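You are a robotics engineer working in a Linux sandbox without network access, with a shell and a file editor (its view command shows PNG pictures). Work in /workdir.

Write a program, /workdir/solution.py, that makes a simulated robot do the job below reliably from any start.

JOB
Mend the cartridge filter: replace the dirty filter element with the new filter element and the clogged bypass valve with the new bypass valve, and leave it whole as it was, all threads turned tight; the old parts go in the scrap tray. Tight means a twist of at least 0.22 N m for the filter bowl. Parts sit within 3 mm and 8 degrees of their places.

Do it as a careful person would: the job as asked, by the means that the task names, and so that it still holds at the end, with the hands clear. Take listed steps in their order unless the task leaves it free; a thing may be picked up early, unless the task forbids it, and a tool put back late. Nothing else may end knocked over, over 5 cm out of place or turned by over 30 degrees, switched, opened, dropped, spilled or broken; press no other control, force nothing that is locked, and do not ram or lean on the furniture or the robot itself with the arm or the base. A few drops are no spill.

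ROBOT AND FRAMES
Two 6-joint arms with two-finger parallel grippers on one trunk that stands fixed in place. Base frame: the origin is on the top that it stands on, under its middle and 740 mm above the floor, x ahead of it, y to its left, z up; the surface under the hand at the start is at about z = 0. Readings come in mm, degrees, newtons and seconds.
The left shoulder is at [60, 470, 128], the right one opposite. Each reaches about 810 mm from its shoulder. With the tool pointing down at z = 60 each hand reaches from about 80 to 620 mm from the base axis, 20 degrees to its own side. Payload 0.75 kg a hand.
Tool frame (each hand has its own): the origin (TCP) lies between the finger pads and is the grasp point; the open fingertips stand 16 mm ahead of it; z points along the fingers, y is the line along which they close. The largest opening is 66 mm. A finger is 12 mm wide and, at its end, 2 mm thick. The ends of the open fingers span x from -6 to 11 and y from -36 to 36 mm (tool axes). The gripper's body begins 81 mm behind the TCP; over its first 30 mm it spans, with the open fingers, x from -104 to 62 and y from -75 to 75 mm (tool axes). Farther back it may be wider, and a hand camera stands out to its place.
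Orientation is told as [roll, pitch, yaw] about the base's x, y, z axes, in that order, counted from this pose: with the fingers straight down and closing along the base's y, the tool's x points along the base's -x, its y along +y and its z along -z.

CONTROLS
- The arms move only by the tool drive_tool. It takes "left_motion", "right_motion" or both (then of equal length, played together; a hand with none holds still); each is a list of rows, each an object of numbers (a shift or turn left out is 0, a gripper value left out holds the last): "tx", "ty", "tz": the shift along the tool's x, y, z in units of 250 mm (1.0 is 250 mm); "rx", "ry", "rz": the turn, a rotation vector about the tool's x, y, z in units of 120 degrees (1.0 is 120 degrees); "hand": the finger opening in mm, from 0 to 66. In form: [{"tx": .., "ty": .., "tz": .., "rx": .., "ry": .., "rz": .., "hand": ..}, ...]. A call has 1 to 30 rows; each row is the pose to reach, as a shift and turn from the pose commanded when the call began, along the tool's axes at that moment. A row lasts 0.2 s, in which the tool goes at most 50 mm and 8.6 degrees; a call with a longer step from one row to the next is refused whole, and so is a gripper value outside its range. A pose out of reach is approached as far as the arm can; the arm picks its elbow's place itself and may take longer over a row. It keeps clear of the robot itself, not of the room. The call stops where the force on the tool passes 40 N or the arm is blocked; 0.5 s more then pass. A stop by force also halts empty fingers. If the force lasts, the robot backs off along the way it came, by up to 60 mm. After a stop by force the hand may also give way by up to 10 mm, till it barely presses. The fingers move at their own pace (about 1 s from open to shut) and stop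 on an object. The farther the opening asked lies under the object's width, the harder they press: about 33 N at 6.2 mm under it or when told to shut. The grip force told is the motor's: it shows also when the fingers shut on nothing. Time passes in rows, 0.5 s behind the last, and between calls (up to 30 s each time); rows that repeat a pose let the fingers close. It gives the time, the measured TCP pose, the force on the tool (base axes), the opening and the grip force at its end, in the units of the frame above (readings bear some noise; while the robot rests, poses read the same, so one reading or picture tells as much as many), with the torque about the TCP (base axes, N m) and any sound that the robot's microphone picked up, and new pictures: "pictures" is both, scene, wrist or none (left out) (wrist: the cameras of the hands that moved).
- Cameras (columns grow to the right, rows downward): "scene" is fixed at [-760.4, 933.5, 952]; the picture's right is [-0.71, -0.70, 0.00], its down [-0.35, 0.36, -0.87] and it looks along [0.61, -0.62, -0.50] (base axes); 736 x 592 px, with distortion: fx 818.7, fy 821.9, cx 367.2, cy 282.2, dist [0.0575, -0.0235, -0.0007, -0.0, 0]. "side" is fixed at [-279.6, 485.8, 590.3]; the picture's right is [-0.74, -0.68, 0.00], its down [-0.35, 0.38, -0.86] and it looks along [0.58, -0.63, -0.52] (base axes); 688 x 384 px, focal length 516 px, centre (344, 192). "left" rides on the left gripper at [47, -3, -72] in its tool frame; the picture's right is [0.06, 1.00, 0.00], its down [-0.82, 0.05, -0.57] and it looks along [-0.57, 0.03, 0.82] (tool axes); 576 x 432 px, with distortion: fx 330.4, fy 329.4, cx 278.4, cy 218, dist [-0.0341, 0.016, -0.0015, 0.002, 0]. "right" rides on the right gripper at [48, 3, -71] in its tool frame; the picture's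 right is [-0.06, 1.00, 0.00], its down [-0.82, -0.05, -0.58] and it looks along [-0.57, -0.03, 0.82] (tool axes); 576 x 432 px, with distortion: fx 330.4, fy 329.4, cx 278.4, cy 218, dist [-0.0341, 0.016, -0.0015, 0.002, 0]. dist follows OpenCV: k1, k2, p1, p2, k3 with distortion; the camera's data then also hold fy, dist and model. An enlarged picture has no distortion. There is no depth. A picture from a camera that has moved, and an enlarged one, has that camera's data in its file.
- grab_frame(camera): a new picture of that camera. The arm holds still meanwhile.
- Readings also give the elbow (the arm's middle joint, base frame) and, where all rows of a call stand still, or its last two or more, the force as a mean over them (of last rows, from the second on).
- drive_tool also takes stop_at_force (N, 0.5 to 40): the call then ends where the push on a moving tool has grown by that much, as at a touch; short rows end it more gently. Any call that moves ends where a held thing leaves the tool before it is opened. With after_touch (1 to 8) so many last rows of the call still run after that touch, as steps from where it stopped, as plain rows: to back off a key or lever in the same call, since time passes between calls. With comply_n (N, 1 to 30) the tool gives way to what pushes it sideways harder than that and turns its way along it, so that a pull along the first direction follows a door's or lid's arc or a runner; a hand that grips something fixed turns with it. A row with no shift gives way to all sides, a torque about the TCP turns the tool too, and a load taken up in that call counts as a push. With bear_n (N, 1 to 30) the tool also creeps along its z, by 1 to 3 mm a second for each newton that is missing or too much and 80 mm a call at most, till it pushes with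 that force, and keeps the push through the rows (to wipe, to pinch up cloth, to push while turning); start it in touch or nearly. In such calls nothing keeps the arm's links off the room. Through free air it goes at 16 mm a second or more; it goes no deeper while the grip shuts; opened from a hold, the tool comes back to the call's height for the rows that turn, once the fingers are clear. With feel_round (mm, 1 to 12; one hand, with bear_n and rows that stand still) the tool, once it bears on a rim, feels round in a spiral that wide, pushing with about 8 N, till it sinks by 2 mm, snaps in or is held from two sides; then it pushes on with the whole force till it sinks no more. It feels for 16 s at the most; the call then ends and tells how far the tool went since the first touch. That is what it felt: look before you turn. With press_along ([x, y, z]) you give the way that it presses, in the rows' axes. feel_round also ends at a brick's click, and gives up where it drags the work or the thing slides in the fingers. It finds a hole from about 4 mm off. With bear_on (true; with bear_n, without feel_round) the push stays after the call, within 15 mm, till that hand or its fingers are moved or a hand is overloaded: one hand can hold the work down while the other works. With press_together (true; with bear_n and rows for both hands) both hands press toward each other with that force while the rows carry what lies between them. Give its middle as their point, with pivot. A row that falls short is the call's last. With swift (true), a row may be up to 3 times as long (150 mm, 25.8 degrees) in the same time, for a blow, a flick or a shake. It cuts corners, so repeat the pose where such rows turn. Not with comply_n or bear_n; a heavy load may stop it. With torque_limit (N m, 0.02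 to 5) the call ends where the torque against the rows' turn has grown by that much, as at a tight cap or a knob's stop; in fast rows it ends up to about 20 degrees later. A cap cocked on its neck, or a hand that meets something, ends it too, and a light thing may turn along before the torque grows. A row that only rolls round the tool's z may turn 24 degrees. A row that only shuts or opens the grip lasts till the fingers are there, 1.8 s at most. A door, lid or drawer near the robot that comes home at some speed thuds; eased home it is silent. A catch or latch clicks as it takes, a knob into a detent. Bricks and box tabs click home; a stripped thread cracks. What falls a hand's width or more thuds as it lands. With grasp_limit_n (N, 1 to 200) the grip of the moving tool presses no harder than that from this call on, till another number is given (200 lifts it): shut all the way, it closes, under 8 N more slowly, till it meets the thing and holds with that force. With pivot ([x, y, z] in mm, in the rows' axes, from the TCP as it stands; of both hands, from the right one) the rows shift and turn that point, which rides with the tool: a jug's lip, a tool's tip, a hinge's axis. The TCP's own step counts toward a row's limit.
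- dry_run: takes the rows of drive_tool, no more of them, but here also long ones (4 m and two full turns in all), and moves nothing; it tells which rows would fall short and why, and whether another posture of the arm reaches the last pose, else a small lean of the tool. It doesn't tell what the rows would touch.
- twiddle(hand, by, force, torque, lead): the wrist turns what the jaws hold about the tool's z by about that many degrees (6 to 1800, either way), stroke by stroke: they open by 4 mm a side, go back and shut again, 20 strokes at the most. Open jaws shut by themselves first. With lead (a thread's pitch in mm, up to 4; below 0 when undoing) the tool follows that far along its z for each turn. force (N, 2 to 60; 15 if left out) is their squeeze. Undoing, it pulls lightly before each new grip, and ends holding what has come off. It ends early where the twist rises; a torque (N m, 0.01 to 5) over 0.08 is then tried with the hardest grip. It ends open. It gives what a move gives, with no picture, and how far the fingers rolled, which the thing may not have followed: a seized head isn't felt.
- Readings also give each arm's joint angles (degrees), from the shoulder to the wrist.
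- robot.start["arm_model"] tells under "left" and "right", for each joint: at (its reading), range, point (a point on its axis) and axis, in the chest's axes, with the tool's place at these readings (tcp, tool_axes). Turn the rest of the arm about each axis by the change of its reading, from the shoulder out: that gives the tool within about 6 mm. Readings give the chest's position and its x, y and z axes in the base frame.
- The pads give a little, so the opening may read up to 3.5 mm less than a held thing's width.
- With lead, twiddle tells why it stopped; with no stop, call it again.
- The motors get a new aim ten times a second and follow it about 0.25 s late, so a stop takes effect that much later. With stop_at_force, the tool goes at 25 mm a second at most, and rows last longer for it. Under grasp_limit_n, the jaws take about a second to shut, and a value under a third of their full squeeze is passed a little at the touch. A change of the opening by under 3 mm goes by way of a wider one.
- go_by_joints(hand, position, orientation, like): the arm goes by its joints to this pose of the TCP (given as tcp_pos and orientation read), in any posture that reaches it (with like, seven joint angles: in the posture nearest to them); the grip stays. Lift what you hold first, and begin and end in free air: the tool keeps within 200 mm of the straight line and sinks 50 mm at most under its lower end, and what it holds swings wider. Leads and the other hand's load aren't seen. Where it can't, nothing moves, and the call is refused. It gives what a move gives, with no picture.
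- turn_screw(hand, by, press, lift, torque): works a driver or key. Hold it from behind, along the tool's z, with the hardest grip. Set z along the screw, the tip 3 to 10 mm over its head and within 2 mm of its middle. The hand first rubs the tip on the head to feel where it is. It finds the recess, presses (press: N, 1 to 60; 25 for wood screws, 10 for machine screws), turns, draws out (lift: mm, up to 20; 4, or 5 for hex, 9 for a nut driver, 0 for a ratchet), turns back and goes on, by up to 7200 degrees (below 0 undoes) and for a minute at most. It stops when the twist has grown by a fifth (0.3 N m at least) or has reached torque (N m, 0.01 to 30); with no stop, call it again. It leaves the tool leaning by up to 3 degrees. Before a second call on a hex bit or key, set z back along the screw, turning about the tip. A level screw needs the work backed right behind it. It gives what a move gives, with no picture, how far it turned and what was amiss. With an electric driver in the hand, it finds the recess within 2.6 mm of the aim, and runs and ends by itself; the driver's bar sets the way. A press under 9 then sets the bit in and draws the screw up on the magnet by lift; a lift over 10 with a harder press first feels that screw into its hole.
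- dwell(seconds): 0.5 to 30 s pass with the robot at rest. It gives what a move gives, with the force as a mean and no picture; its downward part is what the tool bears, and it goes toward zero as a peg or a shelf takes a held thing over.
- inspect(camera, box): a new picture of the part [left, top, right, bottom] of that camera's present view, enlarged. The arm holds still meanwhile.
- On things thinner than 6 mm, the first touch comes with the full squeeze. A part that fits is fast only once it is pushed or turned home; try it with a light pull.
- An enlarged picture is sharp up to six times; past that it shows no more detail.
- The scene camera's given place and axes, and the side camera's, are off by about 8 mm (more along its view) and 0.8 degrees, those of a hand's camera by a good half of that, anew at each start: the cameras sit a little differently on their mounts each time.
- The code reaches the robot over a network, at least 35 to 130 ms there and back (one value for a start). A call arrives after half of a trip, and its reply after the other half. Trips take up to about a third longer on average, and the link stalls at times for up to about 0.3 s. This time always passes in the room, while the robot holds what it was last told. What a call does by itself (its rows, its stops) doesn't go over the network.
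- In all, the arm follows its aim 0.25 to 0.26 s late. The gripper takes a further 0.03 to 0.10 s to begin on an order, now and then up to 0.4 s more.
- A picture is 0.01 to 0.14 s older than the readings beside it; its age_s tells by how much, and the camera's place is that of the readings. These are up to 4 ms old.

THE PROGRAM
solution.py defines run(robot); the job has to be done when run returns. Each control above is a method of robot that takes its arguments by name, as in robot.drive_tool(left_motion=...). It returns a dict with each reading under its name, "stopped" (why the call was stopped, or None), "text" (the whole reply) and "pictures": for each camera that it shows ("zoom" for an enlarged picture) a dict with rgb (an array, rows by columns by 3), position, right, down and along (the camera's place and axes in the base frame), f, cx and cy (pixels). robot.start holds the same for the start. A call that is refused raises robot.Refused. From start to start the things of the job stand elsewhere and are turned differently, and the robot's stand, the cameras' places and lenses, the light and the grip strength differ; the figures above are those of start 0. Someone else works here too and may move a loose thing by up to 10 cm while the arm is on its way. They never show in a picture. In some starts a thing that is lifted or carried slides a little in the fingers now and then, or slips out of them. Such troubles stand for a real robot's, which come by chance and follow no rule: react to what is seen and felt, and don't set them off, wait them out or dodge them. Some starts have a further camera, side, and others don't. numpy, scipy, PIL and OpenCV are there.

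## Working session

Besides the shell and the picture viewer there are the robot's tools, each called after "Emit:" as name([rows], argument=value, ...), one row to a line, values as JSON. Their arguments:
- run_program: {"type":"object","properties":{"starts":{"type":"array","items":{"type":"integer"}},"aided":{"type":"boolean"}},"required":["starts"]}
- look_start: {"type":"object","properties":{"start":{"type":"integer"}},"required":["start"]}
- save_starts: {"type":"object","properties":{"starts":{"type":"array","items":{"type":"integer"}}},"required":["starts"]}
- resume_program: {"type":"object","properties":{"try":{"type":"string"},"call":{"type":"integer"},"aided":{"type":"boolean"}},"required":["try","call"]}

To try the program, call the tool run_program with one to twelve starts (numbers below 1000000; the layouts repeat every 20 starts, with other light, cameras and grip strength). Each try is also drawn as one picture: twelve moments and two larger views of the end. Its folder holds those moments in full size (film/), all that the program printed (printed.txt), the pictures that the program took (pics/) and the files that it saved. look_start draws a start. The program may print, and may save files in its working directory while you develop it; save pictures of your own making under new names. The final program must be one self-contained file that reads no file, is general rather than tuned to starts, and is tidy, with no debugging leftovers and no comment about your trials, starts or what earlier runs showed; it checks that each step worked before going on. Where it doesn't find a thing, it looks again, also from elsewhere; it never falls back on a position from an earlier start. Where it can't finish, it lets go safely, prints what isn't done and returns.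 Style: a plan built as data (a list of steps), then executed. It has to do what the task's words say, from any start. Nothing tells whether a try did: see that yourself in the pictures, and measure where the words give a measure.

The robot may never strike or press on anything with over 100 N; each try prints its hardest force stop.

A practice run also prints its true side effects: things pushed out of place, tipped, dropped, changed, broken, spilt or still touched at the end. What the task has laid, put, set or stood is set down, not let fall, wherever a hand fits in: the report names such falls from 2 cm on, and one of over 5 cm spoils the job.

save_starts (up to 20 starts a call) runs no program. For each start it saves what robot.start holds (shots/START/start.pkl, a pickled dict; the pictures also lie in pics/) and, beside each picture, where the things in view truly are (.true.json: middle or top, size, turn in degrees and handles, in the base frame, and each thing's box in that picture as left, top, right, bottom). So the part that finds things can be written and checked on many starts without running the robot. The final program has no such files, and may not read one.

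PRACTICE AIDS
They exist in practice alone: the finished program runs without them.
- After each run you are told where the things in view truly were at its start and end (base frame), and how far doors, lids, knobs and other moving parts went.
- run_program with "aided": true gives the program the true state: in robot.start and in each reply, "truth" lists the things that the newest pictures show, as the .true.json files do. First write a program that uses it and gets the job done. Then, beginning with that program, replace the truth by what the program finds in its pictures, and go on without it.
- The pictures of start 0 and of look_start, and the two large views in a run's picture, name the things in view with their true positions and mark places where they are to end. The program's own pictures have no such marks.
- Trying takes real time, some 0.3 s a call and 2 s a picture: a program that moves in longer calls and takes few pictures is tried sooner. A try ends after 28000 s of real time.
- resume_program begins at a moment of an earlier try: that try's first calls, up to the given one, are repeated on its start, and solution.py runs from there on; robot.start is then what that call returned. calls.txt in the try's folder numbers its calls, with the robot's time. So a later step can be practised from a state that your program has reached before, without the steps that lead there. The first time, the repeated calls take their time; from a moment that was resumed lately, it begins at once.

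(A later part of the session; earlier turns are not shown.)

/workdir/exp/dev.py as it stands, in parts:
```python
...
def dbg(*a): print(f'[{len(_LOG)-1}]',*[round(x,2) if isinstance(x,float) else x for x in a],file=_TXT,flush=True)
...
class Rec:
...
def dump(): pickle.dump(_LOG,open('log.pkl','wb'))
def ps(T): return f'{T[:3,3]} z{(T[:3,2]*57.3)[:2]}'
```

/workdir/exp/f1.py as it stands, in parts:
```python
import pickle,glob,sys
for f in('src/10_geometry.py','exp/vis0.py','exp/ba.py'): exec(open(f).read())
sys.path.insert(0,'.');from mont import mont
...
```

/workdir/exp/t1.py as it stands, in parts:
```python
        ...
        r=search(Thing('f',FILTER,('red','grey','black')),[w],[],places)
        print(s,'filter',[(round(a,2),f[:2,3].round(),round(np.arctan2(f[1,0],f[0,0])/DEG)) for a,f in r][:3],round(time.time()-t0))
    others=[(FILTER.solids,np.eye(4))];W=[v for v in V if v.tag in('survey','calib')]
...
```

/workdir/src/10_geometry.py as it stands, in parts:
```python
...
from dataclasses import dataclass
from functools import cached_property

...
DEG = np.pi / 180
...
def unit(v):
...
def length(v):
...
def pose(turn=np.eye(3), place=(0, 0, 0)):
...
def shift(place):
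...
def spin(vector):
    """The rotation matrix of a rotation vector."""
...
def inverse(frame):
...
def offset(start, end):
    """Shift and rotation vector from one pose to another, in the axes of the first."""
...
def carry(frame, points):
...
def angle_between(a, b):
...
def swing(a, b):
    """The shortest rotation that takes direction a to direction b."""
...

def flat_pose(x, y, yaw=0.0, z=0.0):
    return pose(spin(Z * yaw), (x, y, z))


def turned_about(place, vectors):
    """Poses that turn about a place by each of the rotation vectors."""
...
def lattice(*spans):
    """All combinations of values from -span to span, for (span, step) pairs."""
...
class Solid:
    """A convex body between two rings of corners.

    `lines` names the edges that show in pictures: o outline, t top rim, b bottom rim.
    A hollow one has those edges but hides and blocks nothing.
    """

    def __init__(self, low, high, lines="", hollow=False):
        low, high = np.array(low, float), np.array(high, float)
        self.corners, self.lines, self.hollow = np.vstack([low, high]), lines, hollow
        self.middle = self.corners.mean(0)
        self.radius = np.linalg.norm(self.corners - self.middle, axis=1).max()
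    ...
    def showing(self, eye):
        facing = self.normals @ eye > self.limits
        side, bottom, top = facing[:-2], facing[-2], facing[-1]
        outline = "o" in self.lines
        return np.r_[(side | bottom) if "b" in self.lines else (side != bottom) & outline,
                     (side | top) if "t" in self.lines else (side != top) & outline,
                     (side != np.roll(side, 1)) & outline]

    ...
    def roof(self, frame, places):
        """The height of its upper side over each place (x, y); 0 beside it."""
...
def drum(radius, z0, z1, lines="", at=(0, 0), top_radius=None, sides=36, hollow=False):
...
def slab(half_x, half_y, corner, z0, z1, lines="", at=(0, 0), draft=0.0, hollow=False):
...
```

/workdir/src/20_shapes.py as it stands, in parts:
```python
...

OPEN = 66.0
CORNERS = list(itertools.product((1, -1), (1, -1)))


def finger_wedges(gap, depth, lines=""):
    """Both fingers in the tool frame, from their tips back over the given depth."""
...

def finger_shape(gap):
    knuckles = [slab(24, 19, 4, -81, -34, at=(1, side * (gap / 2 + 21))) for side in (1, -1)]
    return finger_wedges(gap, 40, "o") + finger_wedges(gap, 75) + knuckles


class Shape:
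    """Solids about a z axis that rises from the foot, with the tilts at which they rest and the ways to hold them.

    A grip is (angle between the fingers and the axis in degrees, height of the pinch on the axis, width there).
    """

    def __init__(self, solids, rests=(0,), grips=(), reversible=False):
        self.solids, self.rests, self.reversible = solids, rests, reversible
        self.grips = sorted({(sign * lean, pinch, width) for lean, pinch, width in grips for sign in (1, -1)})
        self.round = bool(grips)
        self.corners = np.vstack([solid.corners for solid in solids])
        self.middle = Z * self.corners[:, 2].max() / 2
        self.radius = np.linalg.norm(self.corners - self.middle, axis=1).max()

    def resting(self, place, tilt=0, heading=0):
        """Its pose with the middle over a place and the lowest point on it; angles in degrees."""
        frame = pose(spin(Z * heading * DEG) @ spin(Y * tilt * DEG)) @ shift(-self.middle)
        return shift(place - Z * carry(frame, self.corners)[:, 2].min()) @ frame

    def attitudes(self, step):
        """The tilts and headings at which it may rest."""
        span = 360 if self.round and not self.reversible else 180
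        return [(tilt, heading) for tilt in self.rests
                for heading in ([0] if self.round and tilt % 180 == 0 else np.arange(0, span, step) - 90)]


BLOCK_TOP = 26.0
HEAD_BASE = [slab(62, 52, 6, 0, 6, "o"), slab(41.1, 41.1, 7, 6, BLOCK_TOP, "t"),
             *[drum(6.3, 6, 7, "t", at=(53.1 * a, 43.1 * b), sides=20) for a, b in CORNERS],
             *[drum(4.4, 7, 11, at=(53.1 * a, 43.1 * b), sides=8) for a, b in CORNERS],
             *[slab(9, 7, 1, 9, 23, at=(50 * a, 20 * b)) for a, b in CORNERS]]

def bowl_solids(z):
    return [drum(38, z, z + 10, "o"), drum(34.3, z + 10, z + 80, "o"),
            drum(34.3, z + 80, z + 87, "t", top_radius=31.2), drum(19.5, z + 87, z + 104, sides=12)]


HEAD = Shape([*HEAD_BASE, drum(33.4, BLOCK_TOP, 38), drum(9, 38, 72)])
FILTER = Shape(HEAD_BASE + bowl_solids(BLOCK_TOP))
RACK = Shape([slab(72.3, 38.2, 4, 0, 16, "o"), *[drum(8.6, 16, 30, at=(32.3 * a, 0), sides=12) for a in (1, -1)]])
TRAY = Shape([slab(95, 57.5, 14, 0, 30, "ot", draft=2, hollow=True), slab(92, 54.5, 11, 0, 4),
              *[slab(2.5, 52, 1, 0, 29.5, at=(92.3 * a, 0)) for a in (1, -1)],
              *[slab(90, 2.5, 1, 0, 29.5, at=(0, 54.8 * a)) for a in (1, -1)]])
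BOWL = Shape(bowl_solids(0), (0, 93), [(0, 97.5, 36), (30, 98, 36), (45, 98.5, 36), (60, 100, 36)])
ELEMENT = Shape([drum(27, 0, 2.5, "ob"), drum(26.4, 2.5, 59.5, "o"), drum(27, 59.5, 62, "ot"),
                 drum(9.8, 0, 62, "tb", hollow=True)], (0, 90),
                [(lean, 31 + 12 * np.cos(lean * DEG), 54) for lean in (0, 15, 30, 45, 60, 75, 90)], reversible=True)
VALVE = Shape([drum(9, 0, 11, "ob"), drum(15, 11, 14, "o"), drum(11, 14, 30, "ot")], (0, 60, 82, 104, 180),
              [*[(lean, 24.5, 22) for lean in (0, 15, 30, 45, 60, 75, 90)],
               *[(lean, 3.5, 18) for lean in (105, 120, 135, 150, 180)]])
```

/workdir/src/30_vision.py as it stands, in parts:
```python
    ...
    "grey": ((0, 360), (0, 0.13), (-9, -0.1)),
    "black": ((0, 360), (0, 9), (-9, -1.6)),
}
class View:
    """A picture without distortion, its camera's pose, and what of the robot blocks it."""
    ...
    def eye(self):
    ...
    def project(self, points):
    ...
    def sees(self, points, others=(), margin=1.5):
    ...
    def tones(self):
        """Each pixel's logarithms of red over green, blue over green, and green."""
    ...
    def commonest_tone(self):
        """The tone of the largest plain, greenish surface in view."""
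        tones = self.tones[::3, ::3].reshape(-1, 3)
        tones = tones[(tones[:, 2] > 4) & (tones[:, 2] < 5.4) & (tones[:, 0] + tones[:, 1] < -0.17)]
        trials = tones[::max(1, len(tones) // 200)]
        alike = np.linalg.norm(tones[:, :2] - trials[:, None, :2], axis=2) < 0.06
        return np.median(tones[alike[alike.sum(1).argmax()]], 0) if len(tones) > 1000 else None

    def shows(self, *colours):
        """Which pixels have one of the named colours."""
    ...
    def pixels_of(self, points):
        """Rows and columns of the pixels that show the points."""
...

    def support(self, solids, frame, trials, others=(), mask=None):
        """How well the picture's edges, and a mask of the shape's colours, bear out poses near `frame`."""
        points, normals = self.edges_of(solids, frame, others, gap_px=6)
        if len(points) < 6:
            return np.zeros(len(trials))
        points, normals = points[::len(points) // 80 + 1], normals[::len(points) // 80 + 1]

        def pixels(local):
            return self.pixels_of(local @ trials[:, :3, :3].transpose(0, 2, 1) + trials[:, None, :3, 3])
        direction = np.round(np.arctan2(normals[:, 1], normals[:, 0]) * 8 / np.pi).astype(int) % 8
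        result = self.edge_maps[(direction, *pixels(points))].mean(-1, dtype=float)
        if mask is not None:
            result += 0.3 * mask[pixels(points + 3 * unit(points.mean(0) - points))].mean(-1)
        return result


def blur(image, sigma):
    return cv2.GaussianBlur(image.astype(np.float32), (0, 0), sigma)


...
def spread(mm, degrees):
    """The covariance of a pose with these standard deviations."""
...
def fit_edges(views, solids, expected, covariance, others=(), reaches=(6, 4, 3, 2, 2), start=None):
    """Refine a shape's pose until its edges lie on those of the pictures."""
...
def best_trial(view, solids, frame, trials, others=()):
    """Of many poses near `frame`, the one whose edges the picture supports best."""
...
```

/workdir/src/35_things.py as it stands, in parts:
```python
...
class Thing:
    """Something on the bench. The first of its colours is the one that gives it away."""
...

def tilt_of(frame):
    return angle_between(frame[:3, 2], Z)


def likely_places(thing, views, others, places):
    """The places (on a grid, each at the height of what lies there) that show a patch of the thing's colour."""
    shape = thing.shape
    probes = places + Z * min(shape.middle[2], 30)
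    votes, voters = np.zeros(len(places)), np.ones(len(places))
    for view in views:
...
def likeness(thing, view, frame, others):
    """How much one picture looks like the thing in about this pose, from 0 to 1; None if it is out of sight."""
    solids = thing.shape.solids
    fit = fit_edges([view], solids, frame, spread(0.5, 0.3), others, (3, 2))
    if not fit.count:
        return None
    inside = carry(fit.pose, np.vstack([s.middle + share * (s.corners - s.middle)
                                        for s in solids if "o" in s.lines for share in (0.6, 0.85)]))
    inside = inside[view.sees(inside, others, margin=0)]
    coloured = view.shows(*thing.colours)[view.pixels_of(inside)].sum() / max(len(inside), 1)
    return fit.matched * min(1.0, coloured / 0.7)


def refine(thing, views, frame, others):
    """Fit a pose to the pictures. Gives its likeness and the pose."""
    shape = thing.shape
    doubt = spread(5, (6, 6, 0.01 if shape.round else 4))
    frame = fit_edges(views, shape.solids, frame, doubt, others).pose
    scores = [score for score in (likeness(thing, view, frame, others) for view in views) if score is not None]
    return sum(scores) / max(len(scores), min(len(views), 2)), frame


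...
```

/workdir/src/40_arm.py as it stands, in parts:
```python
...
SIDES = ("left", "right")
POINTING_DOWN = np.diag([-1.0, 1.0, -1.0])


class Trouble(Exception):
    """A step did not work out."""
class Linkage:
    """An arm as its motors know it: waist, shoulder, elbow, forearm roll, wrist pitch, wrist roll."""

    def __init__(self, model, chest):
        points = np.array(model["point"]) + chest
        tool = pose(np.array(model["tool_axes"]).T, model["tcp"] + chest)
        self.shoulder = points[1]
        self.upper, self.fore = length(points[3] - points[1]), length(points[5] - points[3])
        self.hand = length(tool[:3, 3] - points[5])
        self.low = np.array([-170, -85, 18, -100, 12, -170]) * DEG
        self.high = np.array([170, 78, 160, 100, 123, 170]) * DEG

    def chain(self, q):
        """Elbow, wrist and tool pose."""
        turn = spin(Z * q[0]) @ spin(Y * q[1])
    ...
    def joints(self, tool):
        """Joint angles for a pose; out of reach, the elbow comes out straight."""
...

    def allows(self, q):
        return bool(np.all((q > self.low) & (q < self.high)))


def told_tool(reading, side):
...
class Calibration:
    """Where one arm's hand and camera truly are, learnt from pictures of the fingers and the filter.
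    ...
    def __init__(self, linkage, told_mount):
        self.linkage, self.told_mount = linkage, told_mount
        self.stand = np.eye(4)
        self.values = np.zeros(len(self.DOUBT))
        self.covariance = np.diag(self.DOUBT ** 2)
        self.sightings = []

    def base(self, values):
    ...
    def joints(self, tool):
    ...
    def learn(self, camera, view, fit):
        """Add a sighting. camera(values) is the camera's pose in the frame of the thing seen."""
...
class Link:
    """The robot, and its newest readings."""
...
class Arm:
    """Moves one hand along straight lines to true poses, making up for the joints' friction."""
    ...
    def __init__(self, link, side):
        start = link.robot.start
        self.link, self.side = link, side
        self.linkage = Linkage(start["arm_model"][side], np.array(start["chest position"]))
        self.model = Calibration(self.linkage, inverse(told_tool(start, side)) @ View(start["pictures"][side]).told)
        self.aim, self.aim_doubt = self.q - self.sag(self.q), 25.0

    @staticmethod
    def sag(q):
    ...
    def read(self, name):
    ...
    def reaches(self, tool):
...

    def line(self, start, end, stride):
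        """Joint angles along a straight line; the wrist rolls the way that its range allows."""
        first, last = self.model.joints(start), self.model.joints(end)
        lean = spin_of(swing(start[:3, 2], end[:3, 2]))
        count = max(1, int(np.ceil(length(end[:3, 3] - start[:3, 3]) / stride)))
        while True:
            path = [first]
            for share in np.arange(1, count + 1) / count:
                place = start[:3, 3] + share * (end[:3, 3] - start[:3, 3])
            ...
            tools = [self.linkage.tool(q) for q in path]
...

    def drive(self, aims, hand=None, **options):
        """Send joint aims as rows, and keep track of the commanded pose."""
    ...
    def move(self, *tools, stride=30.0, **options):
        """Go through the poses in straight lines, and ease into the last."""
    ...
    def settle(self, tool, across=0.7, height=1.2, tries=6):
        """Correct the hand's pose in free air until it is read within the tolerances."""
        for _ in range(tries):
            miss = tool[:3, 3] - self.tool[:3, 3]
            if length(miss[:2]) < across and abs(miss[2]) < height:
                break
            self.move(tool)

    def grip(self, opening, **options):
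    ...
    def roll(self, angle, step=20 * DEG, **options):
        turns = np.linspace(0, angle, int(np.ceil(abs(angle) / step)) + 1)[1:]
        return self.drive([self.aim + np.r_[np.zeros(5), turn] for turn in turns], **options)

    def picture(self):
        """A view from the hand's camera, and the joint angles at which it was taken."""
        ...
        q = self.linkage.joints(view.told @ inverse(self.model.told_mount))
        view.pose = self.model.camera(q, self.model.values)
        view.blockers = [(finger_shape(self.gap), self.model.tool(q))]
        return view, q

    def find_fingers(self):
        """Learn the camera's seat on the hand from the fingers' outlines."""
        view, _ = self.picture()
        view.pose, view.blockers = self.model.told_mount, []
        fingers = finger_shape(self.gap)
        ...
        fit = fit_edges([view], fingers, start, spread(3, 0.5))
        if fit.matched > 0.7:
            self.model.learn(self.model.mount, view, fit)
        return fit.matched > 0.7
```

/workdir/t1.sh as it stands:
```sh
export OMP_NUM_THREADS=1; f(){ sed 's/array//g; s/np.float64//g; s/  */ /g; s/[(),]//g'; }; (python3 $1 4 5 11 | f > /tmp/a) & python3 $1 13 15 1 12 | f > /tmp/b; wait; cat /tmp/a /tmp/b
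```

View /workdir/v/m.png

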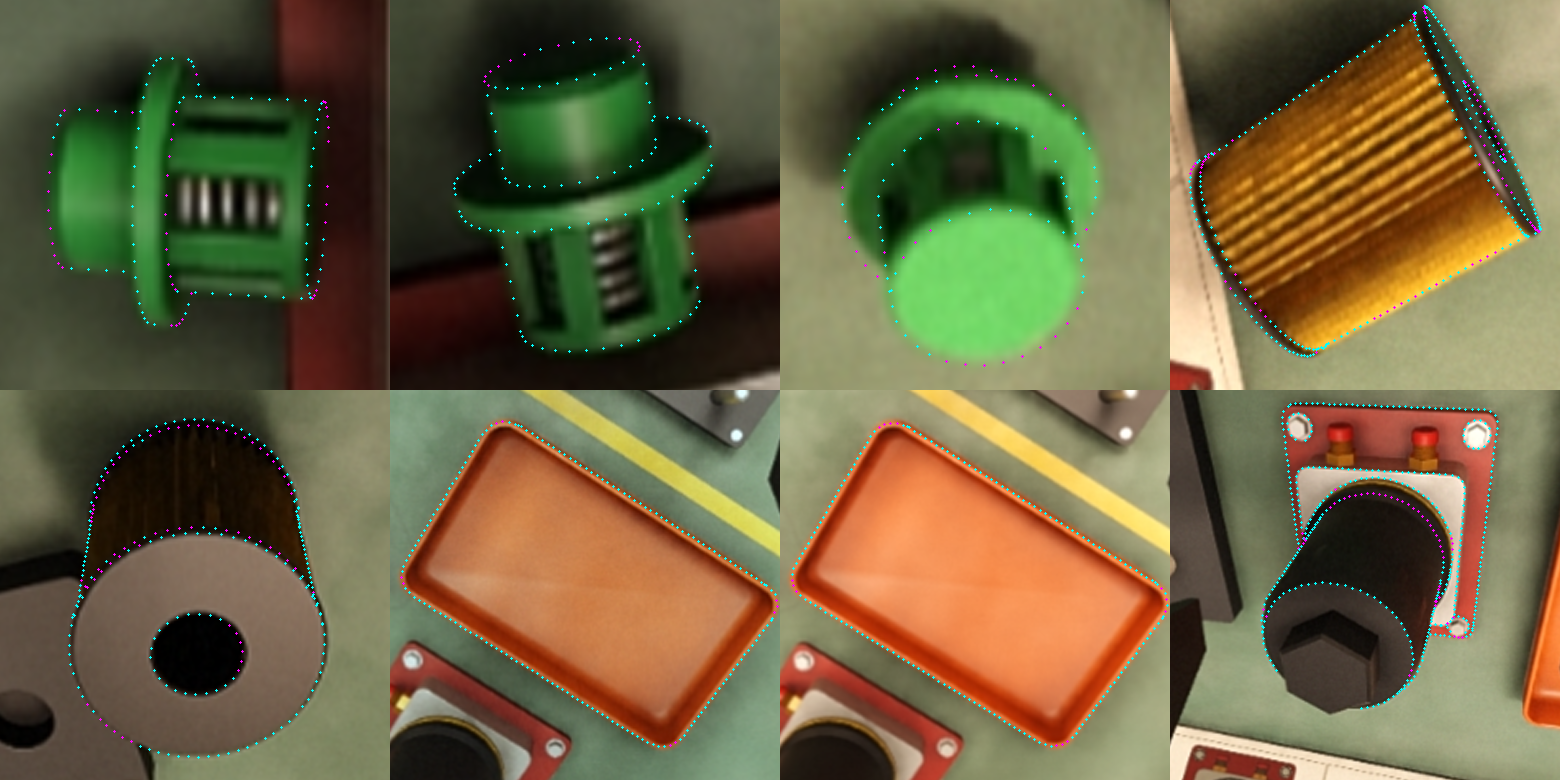

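```bash
cd /workdir && python3 - <<'EOF'
s=open('src/10_geometry.py').read()
s=s.replace("o outline, t top rim, b bottom rim.","o outline, s its sides only, t top rim, b bottom rim.")
s=s.replace("(side != np.roll(side, 1)) & outline]",'(side != np.roll(side, 1)) & (outline or "s" in self.lines)]')
open('src/10_geometry.py','w').write(s)
s=open('src/20_shapes.py').read()
s=s.replace('drum(34.3, z + 10, z + 80, "o")','drum(34.3, z + 10, z + 80, "s")').replace('drum(38, z, z + 10, "o")','drum(38, z, z + 10, "ob")')
s=s.replace('slab(95, 57.5, 14, 0, 30, "ot", draft=2, hollow=True), slab(92, 54.5, 11, 0, 4)','slab(94.6, 57.1, 10, 0, 29.5, "ot", draft=3, hollow=True), slab(91, 53.5, 7, 0, 4)')
s=s.replace("slab(2.5, 52, 1, 0, 29.5, at=(92.3 * a, 0))","slab(2.5, 51, 1, 0, 29.4, at=(92 * a, 0))").replace("slab(90, 2.5, 1, 0, 29.5, at=(0, 54.8 * a))","slab(89, 2.5, 1, 0, 29.4, at=(0, 54.5 * a))")
s=s.replace('''[drum(27, 0, 2.5, "ob"), drum(26.4, 2.5, 59.5, "o"), drum(27, 59.5, 62, "ot"),
                 drum(9.8, 0, 62, "tb", hollow=True)], (0, 90),''','''[drum(26.7, 0, 62, "stb"), drum(9.6, 0, 62, "tb", hollow=True)], (0, 90),''')
s=s.replace('''[drum(9, 0, 11, "ob"), drum(15, 11, 14, "o"), drum(11, 14, 30, "ot")], (0, 60, 82, 104, 180),''','''[drum(8.2, 0, 11, "sb", top_radius=9.2), drum(14.7, 11, 14, "o"),
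               drum(11, 14, 29.8, "st", top_radius=10.4)], (0, 60, 82, 104, 180),''')
open('src/20_shapes.py','w').write(s)
s=open('src/30_vision.py').read()
s=s.replace('''    def support(self''','''    def cover(self, bodies, margin_px):
        """Which pixels the bodies cover, with a margin."""
        image = np.zeros(self.rgb.shape[:2], np.uint8)
        for solids, frame in bodies:
            for solid in solids:
                corners = self.project(carry(frame, solid.corners)).round().astype(np.int32)
                cv2.fillConvexPoly(image, cv2.convexHull(corners), 1)
        return cv2.dilate(image, disc(margin_px)) > 0

    def support(self''').replace('''def blur(''','''def disc(radius):
    return cv2.getStructuringElement(cv2.MORPH_ELLIPSE, (2 * round(radius) + 1,) * 2)


def blur(''')
open('src/30_vision.py','w').write(s)
s=open('src/35_things.py').read()
s=s.replace('''for s in solids if "o" in s.lines for''','''for s in solids if s.lines for''')
s=s.replace('''    return fit.matched * min(1.0, coloured / 0.7)''','''    body = [(solids, fit.pose)]
    border = view.cover(body, 6) & ~view.cover([*body, *others, *view.blockers], 3)
    spilt = view.shows(thing.colours[0])[border].sum() / max(border.sum(), 1)
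    return fit.matched * min(1.0, coloured / 0.7) * (1 - spilt)''')
s=s.replace("doubt = spread(5, (6, 6, 0.01 if shape.round else 4))","doubt = spread(5, (6, 6, 0.01 if shape.round else 4))")
open('src/35_things.py','w').write(s)
EOF
sed -i 's/for a,f in r\]\[:3\]/for a,f in r][:2]/' exp/t1.py; bash t1.sh exp/t1.py
```

```text
4 filter [0.71 [4. 2.] 1 0.22 [ 233. -180.] -37] 4
4 filter [0.45 [ 200. -132.] 3 0.41 [-30. 28.] 0] 7
 scrap tray [0.85 [ 2. 0. -5.] 5 0.21 [85. 3. -4.] 2] 12
 rack [0.98 [ 0. -0. -0.] 1 0.47 [ 7. -215. 2.] 1] 20
 new filter element [0.93 [ 1. -0. -0.] 91 0.44 [-150. 359. 9.] 89] 28
 close [0.66 [ 0.5 -0.4 0.8] 92 0.82 [-0.5 -0.3 0.5] 90 0.24 [ 6.8 -14.  -1.1] 90] 32
 new bypass valve [0.86 [ 0. -0. 1.] 2 0.83 [ 1. -0. -0.] 2] 40
 close [0.87 [ 0.4 -0.5 1.9] 2 0.86 [ 0.3 -0.6 2. ] 2 0.83 [ 0.3 -0.8 2.3] 2] 49
5 filter [0.94 [17. -6.] 1 0.3 [ 294. -167.] -36] 4
5 filter [0.78 [5. 5.] 1 0.25 [114. 331.] 2] 7
 scrap tray [0.91 [ 2. 0. -2.] 1 0.26 [84. -2. -1.] 2] 14
 rack [0.99 [-0. -0. 0.] 1 0.53 [ 7. -220. -0.] 2] 21
 new filter element [0.91 [-1. -1. 1.] 90 0.44 [-128. -82. 4.] 90] 27
 close [0.84 [-0.5 -0.7 1.2] 89 0.49 [-1.3 -1.3 1.4] 90 0.25 [243.8 8.7 2.5] 95] 30
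 new bypass valve [0.86 [-1. 0. 1.] 2 0.44 [-1. -3. 1.] 83] 40
 close [0.82 [0.  1.  0.3] 2 0.85 [0.  1.  0.3] 2 0.32 [ 3.5 2.  -3.4] 60] 44
11 filter [0.87 [ -8. -13.] -1 0.2 [268. -42.] -31] 4
11 filter [0.77 [4. 4.] -1 0.23 [124. 326.] -1] 6
 scrap tray [0.95 [-1. 2. -2.] 1 0.19 [-69. -2. -7.] 1] 15
 rack [0.99 [-1. -0. 0.] 1 0.52 [ 6. -216. 1.] 1] 21
 new filter element [0.93 [ 1. 0. -0.] 7 0.43 [-90. 60. 55.] 5] 38
 close [0.91 [-0.5 0.  1. ] 7 0.89 [-0.3 0.  1.1] 7 0.42 [-83.2 58.4 -6.1] 89] 40
 new bypass valve [0.79 [-0. -1. 1.] 81] 43
 close [0.81 [-0.4 -0.8 1.3] 80 0.81 [-0.3 -0.8 1.3] 80 0.49 [ 1.1 -2.1 1.5] 85] 49
13 filter [0.77 [8. 1.] 1 0.26 [ 305. -194.] -31] 4
13 filter [0.76 [ 7. -4.] -2 0.26 [140. 268.] -2] 6
 scrap tray [0.85 [-1. 0. -1.] 1 0.22 [68. 0. -1.] 1] 11
 rack [0.66 [-0. 1. 3.] 1 0.42 [ 8. -216. -1.] 2] 19
 new filter element [0.83 [0. 0. 0.] 0 0.63 [ 23. 99. -20.] 95] 36
 close [0.88 [0.  0.7 0.6] 1 0.89 [-0.  0.4 0.8] 1 0.52 [ -14.1 -195.8 -19.8] 90] 41
 new bypass valve [0.82 [-1. -0. 1.] 1 0.8 [-1. -0. -2.] 2] 51
 close [0.76 [-0.1 0.3 0.1] 2 0.76 [-0.1 0.3 -0.1] 2 0.75 [-0.1 0.3 -0. ] 2] 55
15 filter [0.82 [ 0. -30.] 1 0.27 [ 275. -250.] -32] 4
15 filter [0.79 [-11. 19.] 2 0.5 [ 267. -150.] 6] 6
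 scrap tray [0.77 [ 1. 1. -1.] 2 0.18 [81. 2. -3.] 1] 12
 rack [0.92 [0. 1. 1.] 1 0.4 [ -37. -216. -1.] 2] 18
 new filter element [0.75 [-0. -0. 1.] 90 0.71 [-0. -0. 1.] 90] 26
 close [0.79 [-0.1 0.1 1. ] 90 0.8 [-0.1 0.1 1. ] 90 0.42 [-34.8 87.3 -0.9] 90] 28
 new bypass valve [0.76 [1. 0. 1.] 7 0.47 [ 3. -0. 2.] 83] 38
 close [0.79 [ 0.7 1.  -0.4] 3 0.78 [ 0.7 1.1 -0.6] 2] 40
1 filter [0.32 [272. -63.] -9 0.23 [25. -8.] -1] 4
1 filter [0.31 [ -3. -12.] 2 0.23 [261. -36.] 30] 6
 scrap tray [0.78 [ 2. -1. -4.] 3 0.25 [92. -2. -2.] 2] 14
 rack [0.96 [-0. 0. 1.] 2 0.45 [ -36. -216. 1.] 1] 20
 new filter element [0.97 [ 1. 1. -0.] 0 0.94 [0. 1. 0.] 0] 27
 close [0.92 [-0.2 0.5 0.6] 0 0.92 [-0.2 0.5 0.6] 0 0.24 [ 13.3 -418.  -4.3] 93] 30
 new bypass valve [0.91 [-1. 0. 0.] 2 0.88 [-1. 0. 0.] 3] 35
 close [0.84 [-0.2 0.7 2. ] 2 0.85 [-0.2 0.7 2.2] 2 0.82 [-0.2 0.7 2.2] 3] 39
12 filter [0.79 [2. 3.] 2 0.3 [ 268. -168.] -28] 4
12 filter [0.9 [13. -8.] -4 0.25 [ 258. -154.] -84] 6
 scrap tray [0.94 [-1. 1. -0.] 1 0.22 [72. 3. -3.] 2] 13
 rack [0.98 [ 0. -1. -1.] 0 0.47 [ 6. -216. 1.] 1] 20
 new filter element [0.82 [-1. 0. 1.] 1 0.38 [ 50. 456. -3.] 92] 26
 close [0.88 [-0.2 -0.3 0.6] 1 0.9 [-0.3 -0.4 0.8] 1 0.53 [111.6 171.7 8.2] 90] 29
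 new bypass valve [0.87 [ 1. -0. 1.] 3 0.86 [ 1. -0. 1.] 3] 41
 close [0.89 [ 0.5 -0.2 0.3] 3 0.89 [ 0.6 -0.1 -0. ] 3 0.89 [ 0.5 -0.2 0.2] 3] 46
```

```bash
cd /workdir && python3 - <<'EOF'
s=open('src/10_geometry.py').read()
s=s.replace('''def flat_pose(x, y, yaw=0.0, z=0.0):
    return pose(spin(Z * yaw), (x, y, z))
''','''def tilt_of(frame):
    return angle_between(frame[:3, 2], Z)


def plumb(frame, about=np.zeros(3)):
    """The pose turned about one of its points until its z axis is vertical."""
    upright = swing(frame[:3, 2], Z * np.sign(frame[2, 2])) @ frame[:3, :3]
    return pose(upright, carry(frame, about)) @ shift(-about)
''')
open('src/10_geometry.py','w').write(s)

s=open('src/20_shapes.py').read()
s=s.replace('''OPEN = 66.0
''','''OPEN = 66.0
PINCH = np.array([1.0, 0.0, 9.0])  # the point between the pads that takes hold, in the tool frame
POINTING_DOWN = np.diag([-1.0, 1.0, -1.0])
''')
s=s.replace('''class Shape:''','''def hand_points(gap):
    """Points all over the hand, in the tool frame."""
    fingers = [wedge.corners[:4] for depth in range(1, 60, 4) for wedge in finger_wedges(gap, depth)]
    knuckles = [lattice((24, 12), (19, 19), (23, 23)) + (1, side * (gap / 2 + 21), -57) for side in (1, -1)]
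    camera = lattice((20, 20), (22, 22), (0, 1)) + (48, 0, -62)
    body = lattice((84, 14), (75, 15), (26, 26)) + (-21, 0, -107)
    wrist = lattice((50, 25), (50, 25), (50, 25)) + (0, 0, -190)
    return np.vstack([*fingers, *knuckles, camera, body, wrist])


def grip_pose(grip):
    """The hand's pose in the frame of what it holds."""
    lean, pinch, _ = grip
    return pose(spin(Y * lean * DEG) @ POINTING_DOWN, Z * pinch) @ shift(-PINCH)


def opening_for(grip):
    return min(OPEN, 1.55 * grip[2])


class Shape:''')
open('src/20_shapes.py','w').write(s)

s=open('src/30_vision.py').read()
s=s.replace('''    "black":''','''    "pale": ((0, 360), (0, 0.13), (-0.1, 9)),
    "black":''')
s=s.replace('''        trials = tones[::max(1, len(tones) // 200)]
        alike = np.linalg.norm(tones[:, :2] - trials[:, None, :2], axis=2) < 0.06
        return np.median(tones[alike[alike.sum(1).argmax()]], 0) if len(tones) > 1000 else None''','''        if len(tones) < 500:
            return None
        alike = np.linalg.norm(tones[:, :2] - tones[::len(tones) // 100, None, :2], axis=2) < 0.06
        return np.median(tones[alike[alike.sum(1).argmax()]], 0)''')
open('src/30_vision.py','w').write(s)

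s=open('src/35_things.py').read()
s=s.replace('''def tilt_of(frame):
    return angle_between(frame[:3, 2], Z)


''','')
s=s.replace("    if not fit.count:\n","    if fit.count < 0.7 * thing.shape.radius * view.f / length(view.eye - frame[:3, 3]):\n")
open('src/35_things.py','w').write(s)

s=open('src/40_arm.py').read()
s=s.replace("POINTING_DOWN = np.diag([-1.0, 1.0, -1.0])\n","")
s=s.replace('''        self.low = np.array([-170, -85, 18, -100, 12, -170]) * DEG
        self.high = np.array([170, 78, 160, 100, 123, 170]) * DEG
''','')
s=s.replace('''wrist pitch, wrist roll."""
''','''wrist pitch, wrist roll."""

    LOW = np.array([-150, -70, 24, -100, 18, -165]) * DEG
    HIGH = np.array([150, 76, 150, 100, 119, 165]) * DEG
    SLACK = np.array([5, 2, 12, 10, 5, 5]) * DEG
''')
s=s.replace('''    def allows(self, q):
        return bool(np.all((q > self.low) & (q < self.high)))''','''    def allows(self, q, passing=False):
        """Whether the joints are in range, and the hand's camera box stays off the forearm."""
        high = self.HIGH - np.eye(6)[4] * 18 * DEG * max(0, -np.cos(q[5]))
        return bool(np.all((q > self.LOW - passing * self.SLACK) & (q < high + passing * self.SLACK)))''')
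s=s.replace('''    def line(self''','''    def raised(self, tool, rise, pivot=np.zeros(3), most=30):
        """The pose moved up, and leant toward the shoulder about a point of the tool as far as the reach demands."""
        tool = shift(Z * rise) @ tool
        pivot = carry(tool, pivot)
        axis = unit(np.cross(Z, carry(self.model.stand, self.linkage.shoulder) - pivot))
        leant = turned_about(pivot, np.arange(0, most + 1, 2)[:, None] * DEG * axis) @ tool
        return next(filter(self.reaches, leant), None)

    @property
    def rest(self):
        """A high pose in front of the shoulder, out of the other arm's way."""
        return self.model.stand @ pose(POINTING_DOWN, self.linkage.shoulder * (1, 0.95, 0) + (200, 0, 295))

    def line(self''')
s=s.replace('''        for _ in range(tries):
            miss = tool[:3, 3] - self.tool[:3, 3]
            if length(miss[:2]) < across and abs(miss[2]) < height:
                break
            self.move(tool)
''','''        push = self.read("wrist_force")[2]
        for _ in range(tries):
            miss = tool[:3, 3] - self.tool[:3, 3]
            if (length(miss[:2]) < across and abs(miss[2]) < height) or self.read("wrist_force")[2] > push + 14:
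                break
            self.move(tool)

    def go(self, *tools, **options):
        """Move, and check that the hand got there."""
        stopped = self.move(*tools, **options)
        miss = offset(self.tool, tools[-1])
        if stopped or length(miss[:3]) > 14 or length(miss[3:]) > 5 * DEG:
            raise Trouble(stopped or f"the {self.side} hand fell short")
''')
s=s.replace('''        self.aim, self.aim_doubt = self.q - self.sag(self.q), 25.0
''','''        self.aim, self.aim_doubt = self.q - self.sag(self.q), 25.0
        self.bench_tones, self.fingers_found = [], False
''')
s=s.replace('''self.model.tool(q))]
        return view, q''','''self.model.tool(q))]
        self.bench_tones += [tone for tone in [view.commonest_tone()] if tone is not None]
        view.bench_tone = np.median(self.bench_tones or view.tones.reshape(-1, 3), 0)
        self.view = view
        return view, q''')
s=s.replace('''        view, _ = self.picture()
        view.pose''','''        view = copy.copy(self.picture()[0])
        view.pose''')
s=s.replace('''        if fit.matched > 0.7:
            self.model.learn(self.model.mount, view, fit)
        return fit.matched > 0.7''','''        if fit.matched > 0.7:
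            self.model.learn(self.model.mount, view, fit)
            self.fingers_found = True''')
s=s.replace('''        self.model = Calibration(self.linkage, inverse(told_tool(start, side)) @ View(start["pictures"][side]).told)''','''        self.view = View(start["pictures"][side])
        self.model = Calibration(self.linkage, inverse(told_tool(start, side)) @ self.view.told)''')
open('src/40_arm.py','w').write(s)
EOF
cat > src/50_bench.py <<'EOF'
# ---------------------------------------------------------------------------
# The bench as a map of heights
# ---------------------------------------------------------------------------

CELL = 2.0
EXTENT = np.array([480, 720])
GROUND = lattice((EXTENT[0], CELL), (EXTENT[1], CELL), (0, 1)).reshape(EXTENT[0] + 1, EXTENT[1] + 1, 3)


def cells_of(points):
    index = ((points[..., :2] + EXTENT) / CELL).round().astype(int).clip(0, EXTENT)
    return index[..., 0], index[..., 1]


def heights_of(bodies):
    heights = np.zeros(GROUND.shape[:2], np.float32)
    for solids, frame in bodies:
        for solid in solids:
            if not solid.hollow:
                box = tuple(slice(index.min(), index.max() + 1) for index in cells_of(carry(frame, solid.corners)))
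                heights[box] = np.maximum(heights[box], solid.roof(frame, GROUND[box][..., :2]))
    return heights


def depth_in(mask):
    """Each cell's distance from the edge of a region."""
    return CELL * cv2.distanceTransform(mask.astype(np.uint8), cv2.DIST_L2, 5)


def without_specks(mask, radius):
    return cv2.morphologyEx(mask.astype(np.uint8), cv2.MORPH_OPEN, disc(radius)) > 0


class Bench:
    """Where the bench was seen bare. Everything else that is no known thing counts as a heap."""

    def __init__(self):
        self.votes = np.zeros(GROUND.shape[:2], int)

    def note(self, view):
        votes = without_specks(view.shows("bench"), 2).astype(int) - view.shows("pale")
        votes[[0, -1]] = votes[:, [0, -1]] = 0
        steep = np.linalg.norm(GROUND - view.eye, axis=2) < 1.6 * view.eye[2]
        self.votes += steep * votes[view.pixels_of(GROUND)]

    def explain(self, solids, frame):
        """The ground under and round a known thing holds nothing else."""
        near = depth_in(heights_of([(solids, frame)]) == 0) < 12
        self.votes[near] = np.maximum(self.votes[near], 100)

    def doubt(self, place, radius):
        self.votes[np.linalg.norm((GROUND - place)[..., :2], axis=2) < radius] = 0

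    def heaps(self):
        depth = depth_in(without_specks(~without_specks(self.votes > 0, 2), 5))
        return np.where(depth > 0, np.minimum(15 + 1.5 * np.minimum(depth, 200), 250), 0).astype(np.float32)


class Obstacles:
    MARGINS = np.array([1, 4, 8, 14, 20, 30])

    def __init__(self, heights):
        self.heights = heights
        self.grown = np.stack([cv2.dilate(heights, disc(max(1, m / CELL))) + m for m in self.MARGINS], -1)

    def room(self, tool, points):
        """The clearance of each of a tool's points. Those far back from the fingertips count as larger."""
        placed = carry(tool, points)
        passed = (placed[:, 2:] > self.grown[cells_of(placed)]).sum(1)
        return np.r_[-5, self.MARGINS][passed] - np.clip(-points[:, 2] / 10, 0, 7)

    def spots(self, level, radius, dislike):
        """Costs and places of flat spots at a level, with room for a thing of this radius."""
        space = depth_in(abs(self.heights - level) < 1.5)
        cost = np.where(space > radius + 6, 30 / np.clip(space - radius, 6, 60) + dislike, np.inf)
        while np.isfinite(cost.min()):
            cell = np.unravel_index(cost.argmin(), cost.shape)
            yield cost[cell], GROUND[cell] + Z * level
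            cost[np.linalg.norm(GROUND - GROUND[cell], axis=2) < (25 if level else 70)] = np.inf


EOF
cat > src/60_cell.py <<'EOF'
# ---------------------------------------------------------------------------
# Getting about and looking
# ---------------------------------------------------------------------------

def outlooks():
    """Ways for a hand to look at something: (cost, direction from it to the camera, the hand's rotation)."""
    rays = {(-0.33, 0, 1): 0, (-0.45, 0, 1): 0.2, (-0.25, 0.5, 1): 1, (-0.25, -0.5, 1): 1}
    round_about = range(0, 360, 45)
    for zenith, azimuth, yaw, ray in itertools.product((12, 27, 42), round_about, round_about, rays):
        direction = spin(Z * azimuth * DEG) @ spin(Y * zenith * DEG) @ Z
        turn = spin(Z * yaw * DEG) @ POINTING_DOWN
        turn = swing(turn @ ray, -direction) @ turn
        yield rays[ray] + abs(zenith - 27) / 30 + angle_between(turn[:, 2], -Z) ** 2, direction, turn


@dataclass
class Load:
    """What the working hand holds, by which grip, its pose in the tool frame, and the hand's pose where it took it."""
    thing: Thing
    grip: tuple
    hold: np.ndarray
    origin: np.ndarray


class Workplace:
    """What is known of the bench, and the two arms, of which one works while the other rests."""

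    def __init__(self, robot):
        link = Link(robot)
        self.arms = [Arm(link, side) for side in SIDES]
        self.arm, self.load = self.arms[0], None
        self.things = {name: Thing(name, *looks) for name, looks in THINGS.items()}
        self.bench = Bench()
        self.outlooks = [np.array(column) for column in zip(*outlooks())]
        self.chance = np.random.default_rng(0)

    def bodies(self, *without):
        return [(t.shape.solids, t.pose) for t in self.things.values() if t.pose is not None and t not in without]

    def obstacles(self, *without):
        mast = ([drum(55, 0, 600)], self.arm.model.stand)
        bodies = self.bodies(*without, self.load and self.load.thing)
        return Obstacles(np.maximum(heights_of([mast, *bodies]), self.bench.heaps()))

    def outline(self):
        """Points over the working hand and its load, in the tool frame."""
        if not self.load:
            return hand_points(OPEN)
        corners = self.load.thing.shape.corners
        body = np.vstack([corners * (share, share, 1) for share in (1, 0.5)])
        return np.vstack([hand_points(self.arm.gap), carry(self.load.hold, body)])

    def travel(self, arm, goal):
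        """Take a hand to a pose by the lowest way that is clear, after the other has gone to rest."""
        if arm is not self.arm:
            self.travel(self.arm, self.arm.rest)
            self.arm = arm
        obstacles, points, start = self.obstacles(), self.outline(), arm.tool
        pivot = self.load.hold[:3, 3] if self.load else np.zeros(3)

        def is_clear(first, last, need):
            return all(arm.linkage.allows(q, passing=True) and obstacles.room(arm.model.tool(q), points).min() >= need
                       for q in [arm.model.joints(first), *arm.line(first, last, 15)])
        heights = np.arange(min(start[2, 3], goal[2, 3]), max(start[2, 3], goal[2, 3], 340) + 20, 20)
        for need, detour, height in itertools.product((12, 4), ([], [arm.rest]), heights):
            ends = [arm.raised(t, height - t[2, 3], pivot) if height > t[2, 3] else t for t in (start, goal)]
            way = [ends[0], *detour, ends[1]]
            if all(t is not None for t in ends) and all(is_clear(a, b, need) for a, b in zip(way, way[1:])):
                if way[0] is not start:
                    arm.go(way[0], stride=20)
                return arm.go(*way[1:], goal, hand=None if self.load else OPEN)
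        raise Trouble(f"there is no clear way for the {arm.side} hand")

    def snap(self):
        """A picture from the working hand. It also corrects that arm's calibration and adds to the map."""
        model, head = self.arm.model, self.things[FILTER_HEAD]
        view, q = self.arm.picture()
        if self.load:
            self.load.thing.pose = model.tool(q) @ self.load.hold
        if head.pose is None:
            return view
        solids, others, start, doubt = head.shape.solids, self.bodies(head), head.pose, model.doubt(q)
        unsure = np.trace(doubt[:3, :3]) > 4 ** 2
        if unsure:
            turns = lattice((11, 0.6), (11, 0.6), (9, 1.5)) * DEG @ view.pose[:3, :3].T
            start = best_trial(view, solids, start, turned_about(view.eye, turns), others)
        fit = fit_edges([view], solids, head.pose, 4 * doubt, others, (8, 6, 4, 3, 2, 2), start)
        if fit.matched > 0.7 and fit.count > 110:
            model.learn(lambda values: model.camera(q, values), view, fit)
            self.arm.place_view(view, q)
        elif unsure:
            return view
        self.bench.note(view)
        return view

    def look_at(self, place, radius, thing=None, arm=None, unlike=()):
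        """Take a picture of a place from a free and unblocked spot that differs from the views given."""
        probes = place + 0.7 * radius * unit(lattice((1, 1), (1, 1), (0, 1)))
        obstacles, points = self.obstacles(), self.outline()
        costs, directions, turns = self.outlooks
        costs = costs + self.chance.uniform(0, 0.3, len(costs))

        def turn_from(turn):
            return Rotation.from_matrix(turn.T @ turns).magnitude()
        for view in unlike:
            costs = costs + 3 * np.exp(6 * (directions @ unit(view.eye - place) - 1))
            costs = costs + 1.5 * np.exp(-turn_from(view.blockers[0][1][:3, :3]) ** 2)
        choices = []
        for hand in [arm or self.arm] if arm or self.load else self.arms:
            now = hand.tool
            for step, farther in enumerate((1, 1.2, 1.45, 1.75, 2.1)):
                spots = place + (130 + 2 * radius) * farther * directions - turns @ hand.model.told_mount[:3, 3]
                total = (costs + 0.6 * step + 0.3 * turn_from(now[:3, :3]) + (hand is not self.arm)
                         + np.linalg.norm(spots - now[:3, 3], axis=1) / 600)
                choices += [(cost, hand, turn, spot) for cost, turn, spot in zip(total, turns, spots)]
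        screens = [(solids, frame) for solids, frame in self.bodies(thing, self.load and self.load.thing)
                   if length((frame[:3, 3] - place)[:2]) > 5]
        best = (np.inf, None, None)
        for cost, hand, turn, spot in sorted(choices, key=lambda choice: choice[0]):
            if cost > best[0] - 0.3:
                break
            tool = pose(turn, spot)
            if hand.reaches(tool) and obstacles.room(tool, points).min() >= 20:
                trial = copy.copy(hand.view)
                hand.place_view(trial, hand.model.joints(tool), hand.gap if self.load else OPEN)
                held = [(self.load.thing.shape.solids, tool @ self.load.hold)] if self.load else []
                cost += 6 * (1 - trial.sees(probes, screens + held).mean())
                best = min(best, (cost, hand, tool), key=lambda choice: choice[0])
        if best[1] is None:
            raise Trouble("no hand gets a view of that place")
        self.travel(*best[1:])
        return self.snap()

    def search(self, thing, views, count=4):
        others = self.bodies(thing)
        places = (GROUND + heights_of(others)[..., None] * Z)[::3, ::3].reshape(-1, 3)
        return search(thing, views, others, places, count)

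    def sweep(self, near):
        """Wide views of the bench in front of the robot, beginning near a place."""
        places = carry(self.arm.model.stand, lattice((150, 150), (480, 160), (0, 1)) + 280 * X)
        for place in sorted(places, key=lambda p: length(p - near)):
            try:
                view = self.look_at(place, 95)
            except Trouble:
                continue
            yield view

    def settled(self, thing, views, frame, guess):
        """A fitted pose, stood exactly upright on what is under it if it nearly is so."""
        shape, others = thing.shape, self.bodies(thing)
        if shape.round and shape.radius * np.sin(tilt_of(frame)) > 2.7:
            return frame
        frame = plumb(frame, shape.middle)
        foot, guessed = (carry(f, shape.corners)[:, 2].min() for f in (frame, guess))
        under = heights_of(others)[cells_of(frame[:3, 3])]
        level = next((z for z in (under, guessed) if abs(z - foot) < 3), foot) if shape.round else 0
        doubt = spread((3, 3, 0.01), (0.01, 0.01, 0.01 if shape.round else 2))
        return fit_edges(views, shape.solids, shift(Z * (level - foot)) @ frame, doubt, others, (4, 3, 2)).pose

    def examine(self, thing, guess, arm=None, leads=2):
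        """Look at a guessed pose from two sides. If the thing is there or near, note its pose and give the views."""
        shape, views = thing.shape, []
        middle = carry(guess, shape.middle)
        thing.pose = guess
        for _ in range(2):
            views.append(self.look_at(middle, shape.radius, thing, self.arm if views else arm, views))
        score, frame = refine(thing, views, guess, self.bodies(thing))
        if score < 0.72:
            score, frame = max([(score, frame), *self.search(thing, views)], key=lambda result: result[0])
        if length(carry(frame, shape.middle) - middle) > 25:
            return self.examine(thing, frame, leads=leads - 1) if score > 0.35 and leads else None
        if score < 0.55:
            return None
        thing.pose = self.settled(thing, views, frame, guess)
        self.bench.explain(shape.solids, thing.pose)
        return views

    def locate(self, thing, arm=None):
        """Find a thing: where it was last, else anywhere on the bench. Gives two close views of it."""
        last = thing.pose
        views = last is not None and self.examine(thing, last, arm)
        if views:
            return views
        for view in self.sweep(np.zeros(3) if last is None else last[:3, 3]):
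            for score, frame in self.search(thing, [view])[:2]:
                views = score > 0.5 and self.examine(thing, frame)
                if views:
                    return views
            thing.pose = last
        raise Trouble(f"the {thing.name} is nowhere to be seen")

    def find_filter(self):
        """Find the filter, make its frame the common one, and calibrate both arms on pictures of it."""
        head = self.things[FILTER_HEAD]
        head.pose, self.bench = None, Bench()
        for arm in self.arms:
            arm.model = Calibration(arm.linkage, arm.model.told_mount)
            arm.find_fingers()
            arm.go(arm.rest, hand=OPEN)
        for view in self.sweep(self.chance.normal(280 * X, 30)):
            score, frame = next(iter(self.search(head, [view])), (0, None))
            if score > 0.68:
                break
        else:
            raise Trouble("the filter is nowhere to be seen")
        head.pose = np.eye(4)
        self.bench.explain(head.shape.solids, head.pose)
        for arm in self.arms:
            arm.model.stand = inverse(shift(-Z * frame[2, 3]) @ plumb(frame))
        for arm in sorted(self.arms, key=lambda a: a is not self.arm):
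            views = []
            while len(arm.model.sightings) < 7 or not arm.model.knows_fingers:
                if len(views) > len(arm.model.sightings) + 3 or len(views) > 12:
                    raise Trouble(f"the {arm.side} hand's camera doesn't make out the filter and the fingers")
                views.append(self.look_at(20 * Z, 80, head, arm, views))
                if not arm.model.knows_fingers:
                    arm.find_fingers()

    def survey(self, wanted, others):
        """Map the bench round the filter, and find the things that the job needs and others that stand there."""
        ring = [spin(Z * angle * DEG) @ X * (150, 220, 0) for angle in range(0, 360, 40)]
        ring.sort(key=lambda place: length(place - self.arm.rest[:3, 3]))
        views = [self.look_at(place, 90) for place in ring]
        for name in sorted((*wanted, *others), key=lambda n: -self.things[n].shape.radius):
            thing = self.things[name]
            score, frame = next(iter(self.search(thing, views, 6)), (0, None))
            if score > 0.55:
                thing.pose = self.settled(thing, views, frame, frame)
                self.bench.explain(thing.shape.solids, thing.pose)
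        for name in wanted:
            if self.things[name].pose is None:
                self.locate(self.things[name])


EOF
cat > src/70_work.py <<'EOF'
# ---------------------------------------------------------------------------
# Where parts go
# ---------------------------------------------------------------------------

@dataclass
class Seat:
    """A place on the filter's axis. A part goes in and out straight, by way of the heights above it given."""
    level: float
    stations: tuple
    steepest_grip: float

    def placements(self, work, thing, obstacles):
        return [(0, shift(Z * self.level))]

    def holds(self, work, thing):
        miss = thing.middle - thing.shape.middle - Z * self.level
        upright = abs(thing.pose[2, 2]) if thing.shape.reversible else thing.pose[2, 2]
        return length(miss[:2]) < 3 and -9 < miss[2] < 3 and upright > np.cos(6 * DEG)


@dataclass
class Surface:
    """Anywhere on the floor of the named thing or, without a name, on the bench."""
    level: float
    name: str = None
    steepest_grip = 180

    def placements(self, work, thing, obstacles, lying=False):
        shape = thing.shape
        dislike = np.linalg.norm(GROUND, axis=2) / 150
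        if self.name:
            dislike = -np.linalg.norm(GROUND - work.things[self.name].middle, axis=2) / 40
        for other in work.things.values():
            if other.shape.round and other.pose is not None and other is not thing:
                dislike += 3 * np.exp(-(np.linalg.norm((GROUND - other.middle)[..., :2], axis=2) / 110) ** 2)
        attitudes = [(shape.lying, heading) for heading in range(0, 360, 45)] if lying else [(0, 0)]
        spots = obstacles.spots(self.level, shape.radius if lying else shape.corners[:, 0].max(), dislike)
        return [(cost, shape.resting(place, *attitude)) for cost, place in itertools.islice(spots, 6 if lying else 12)
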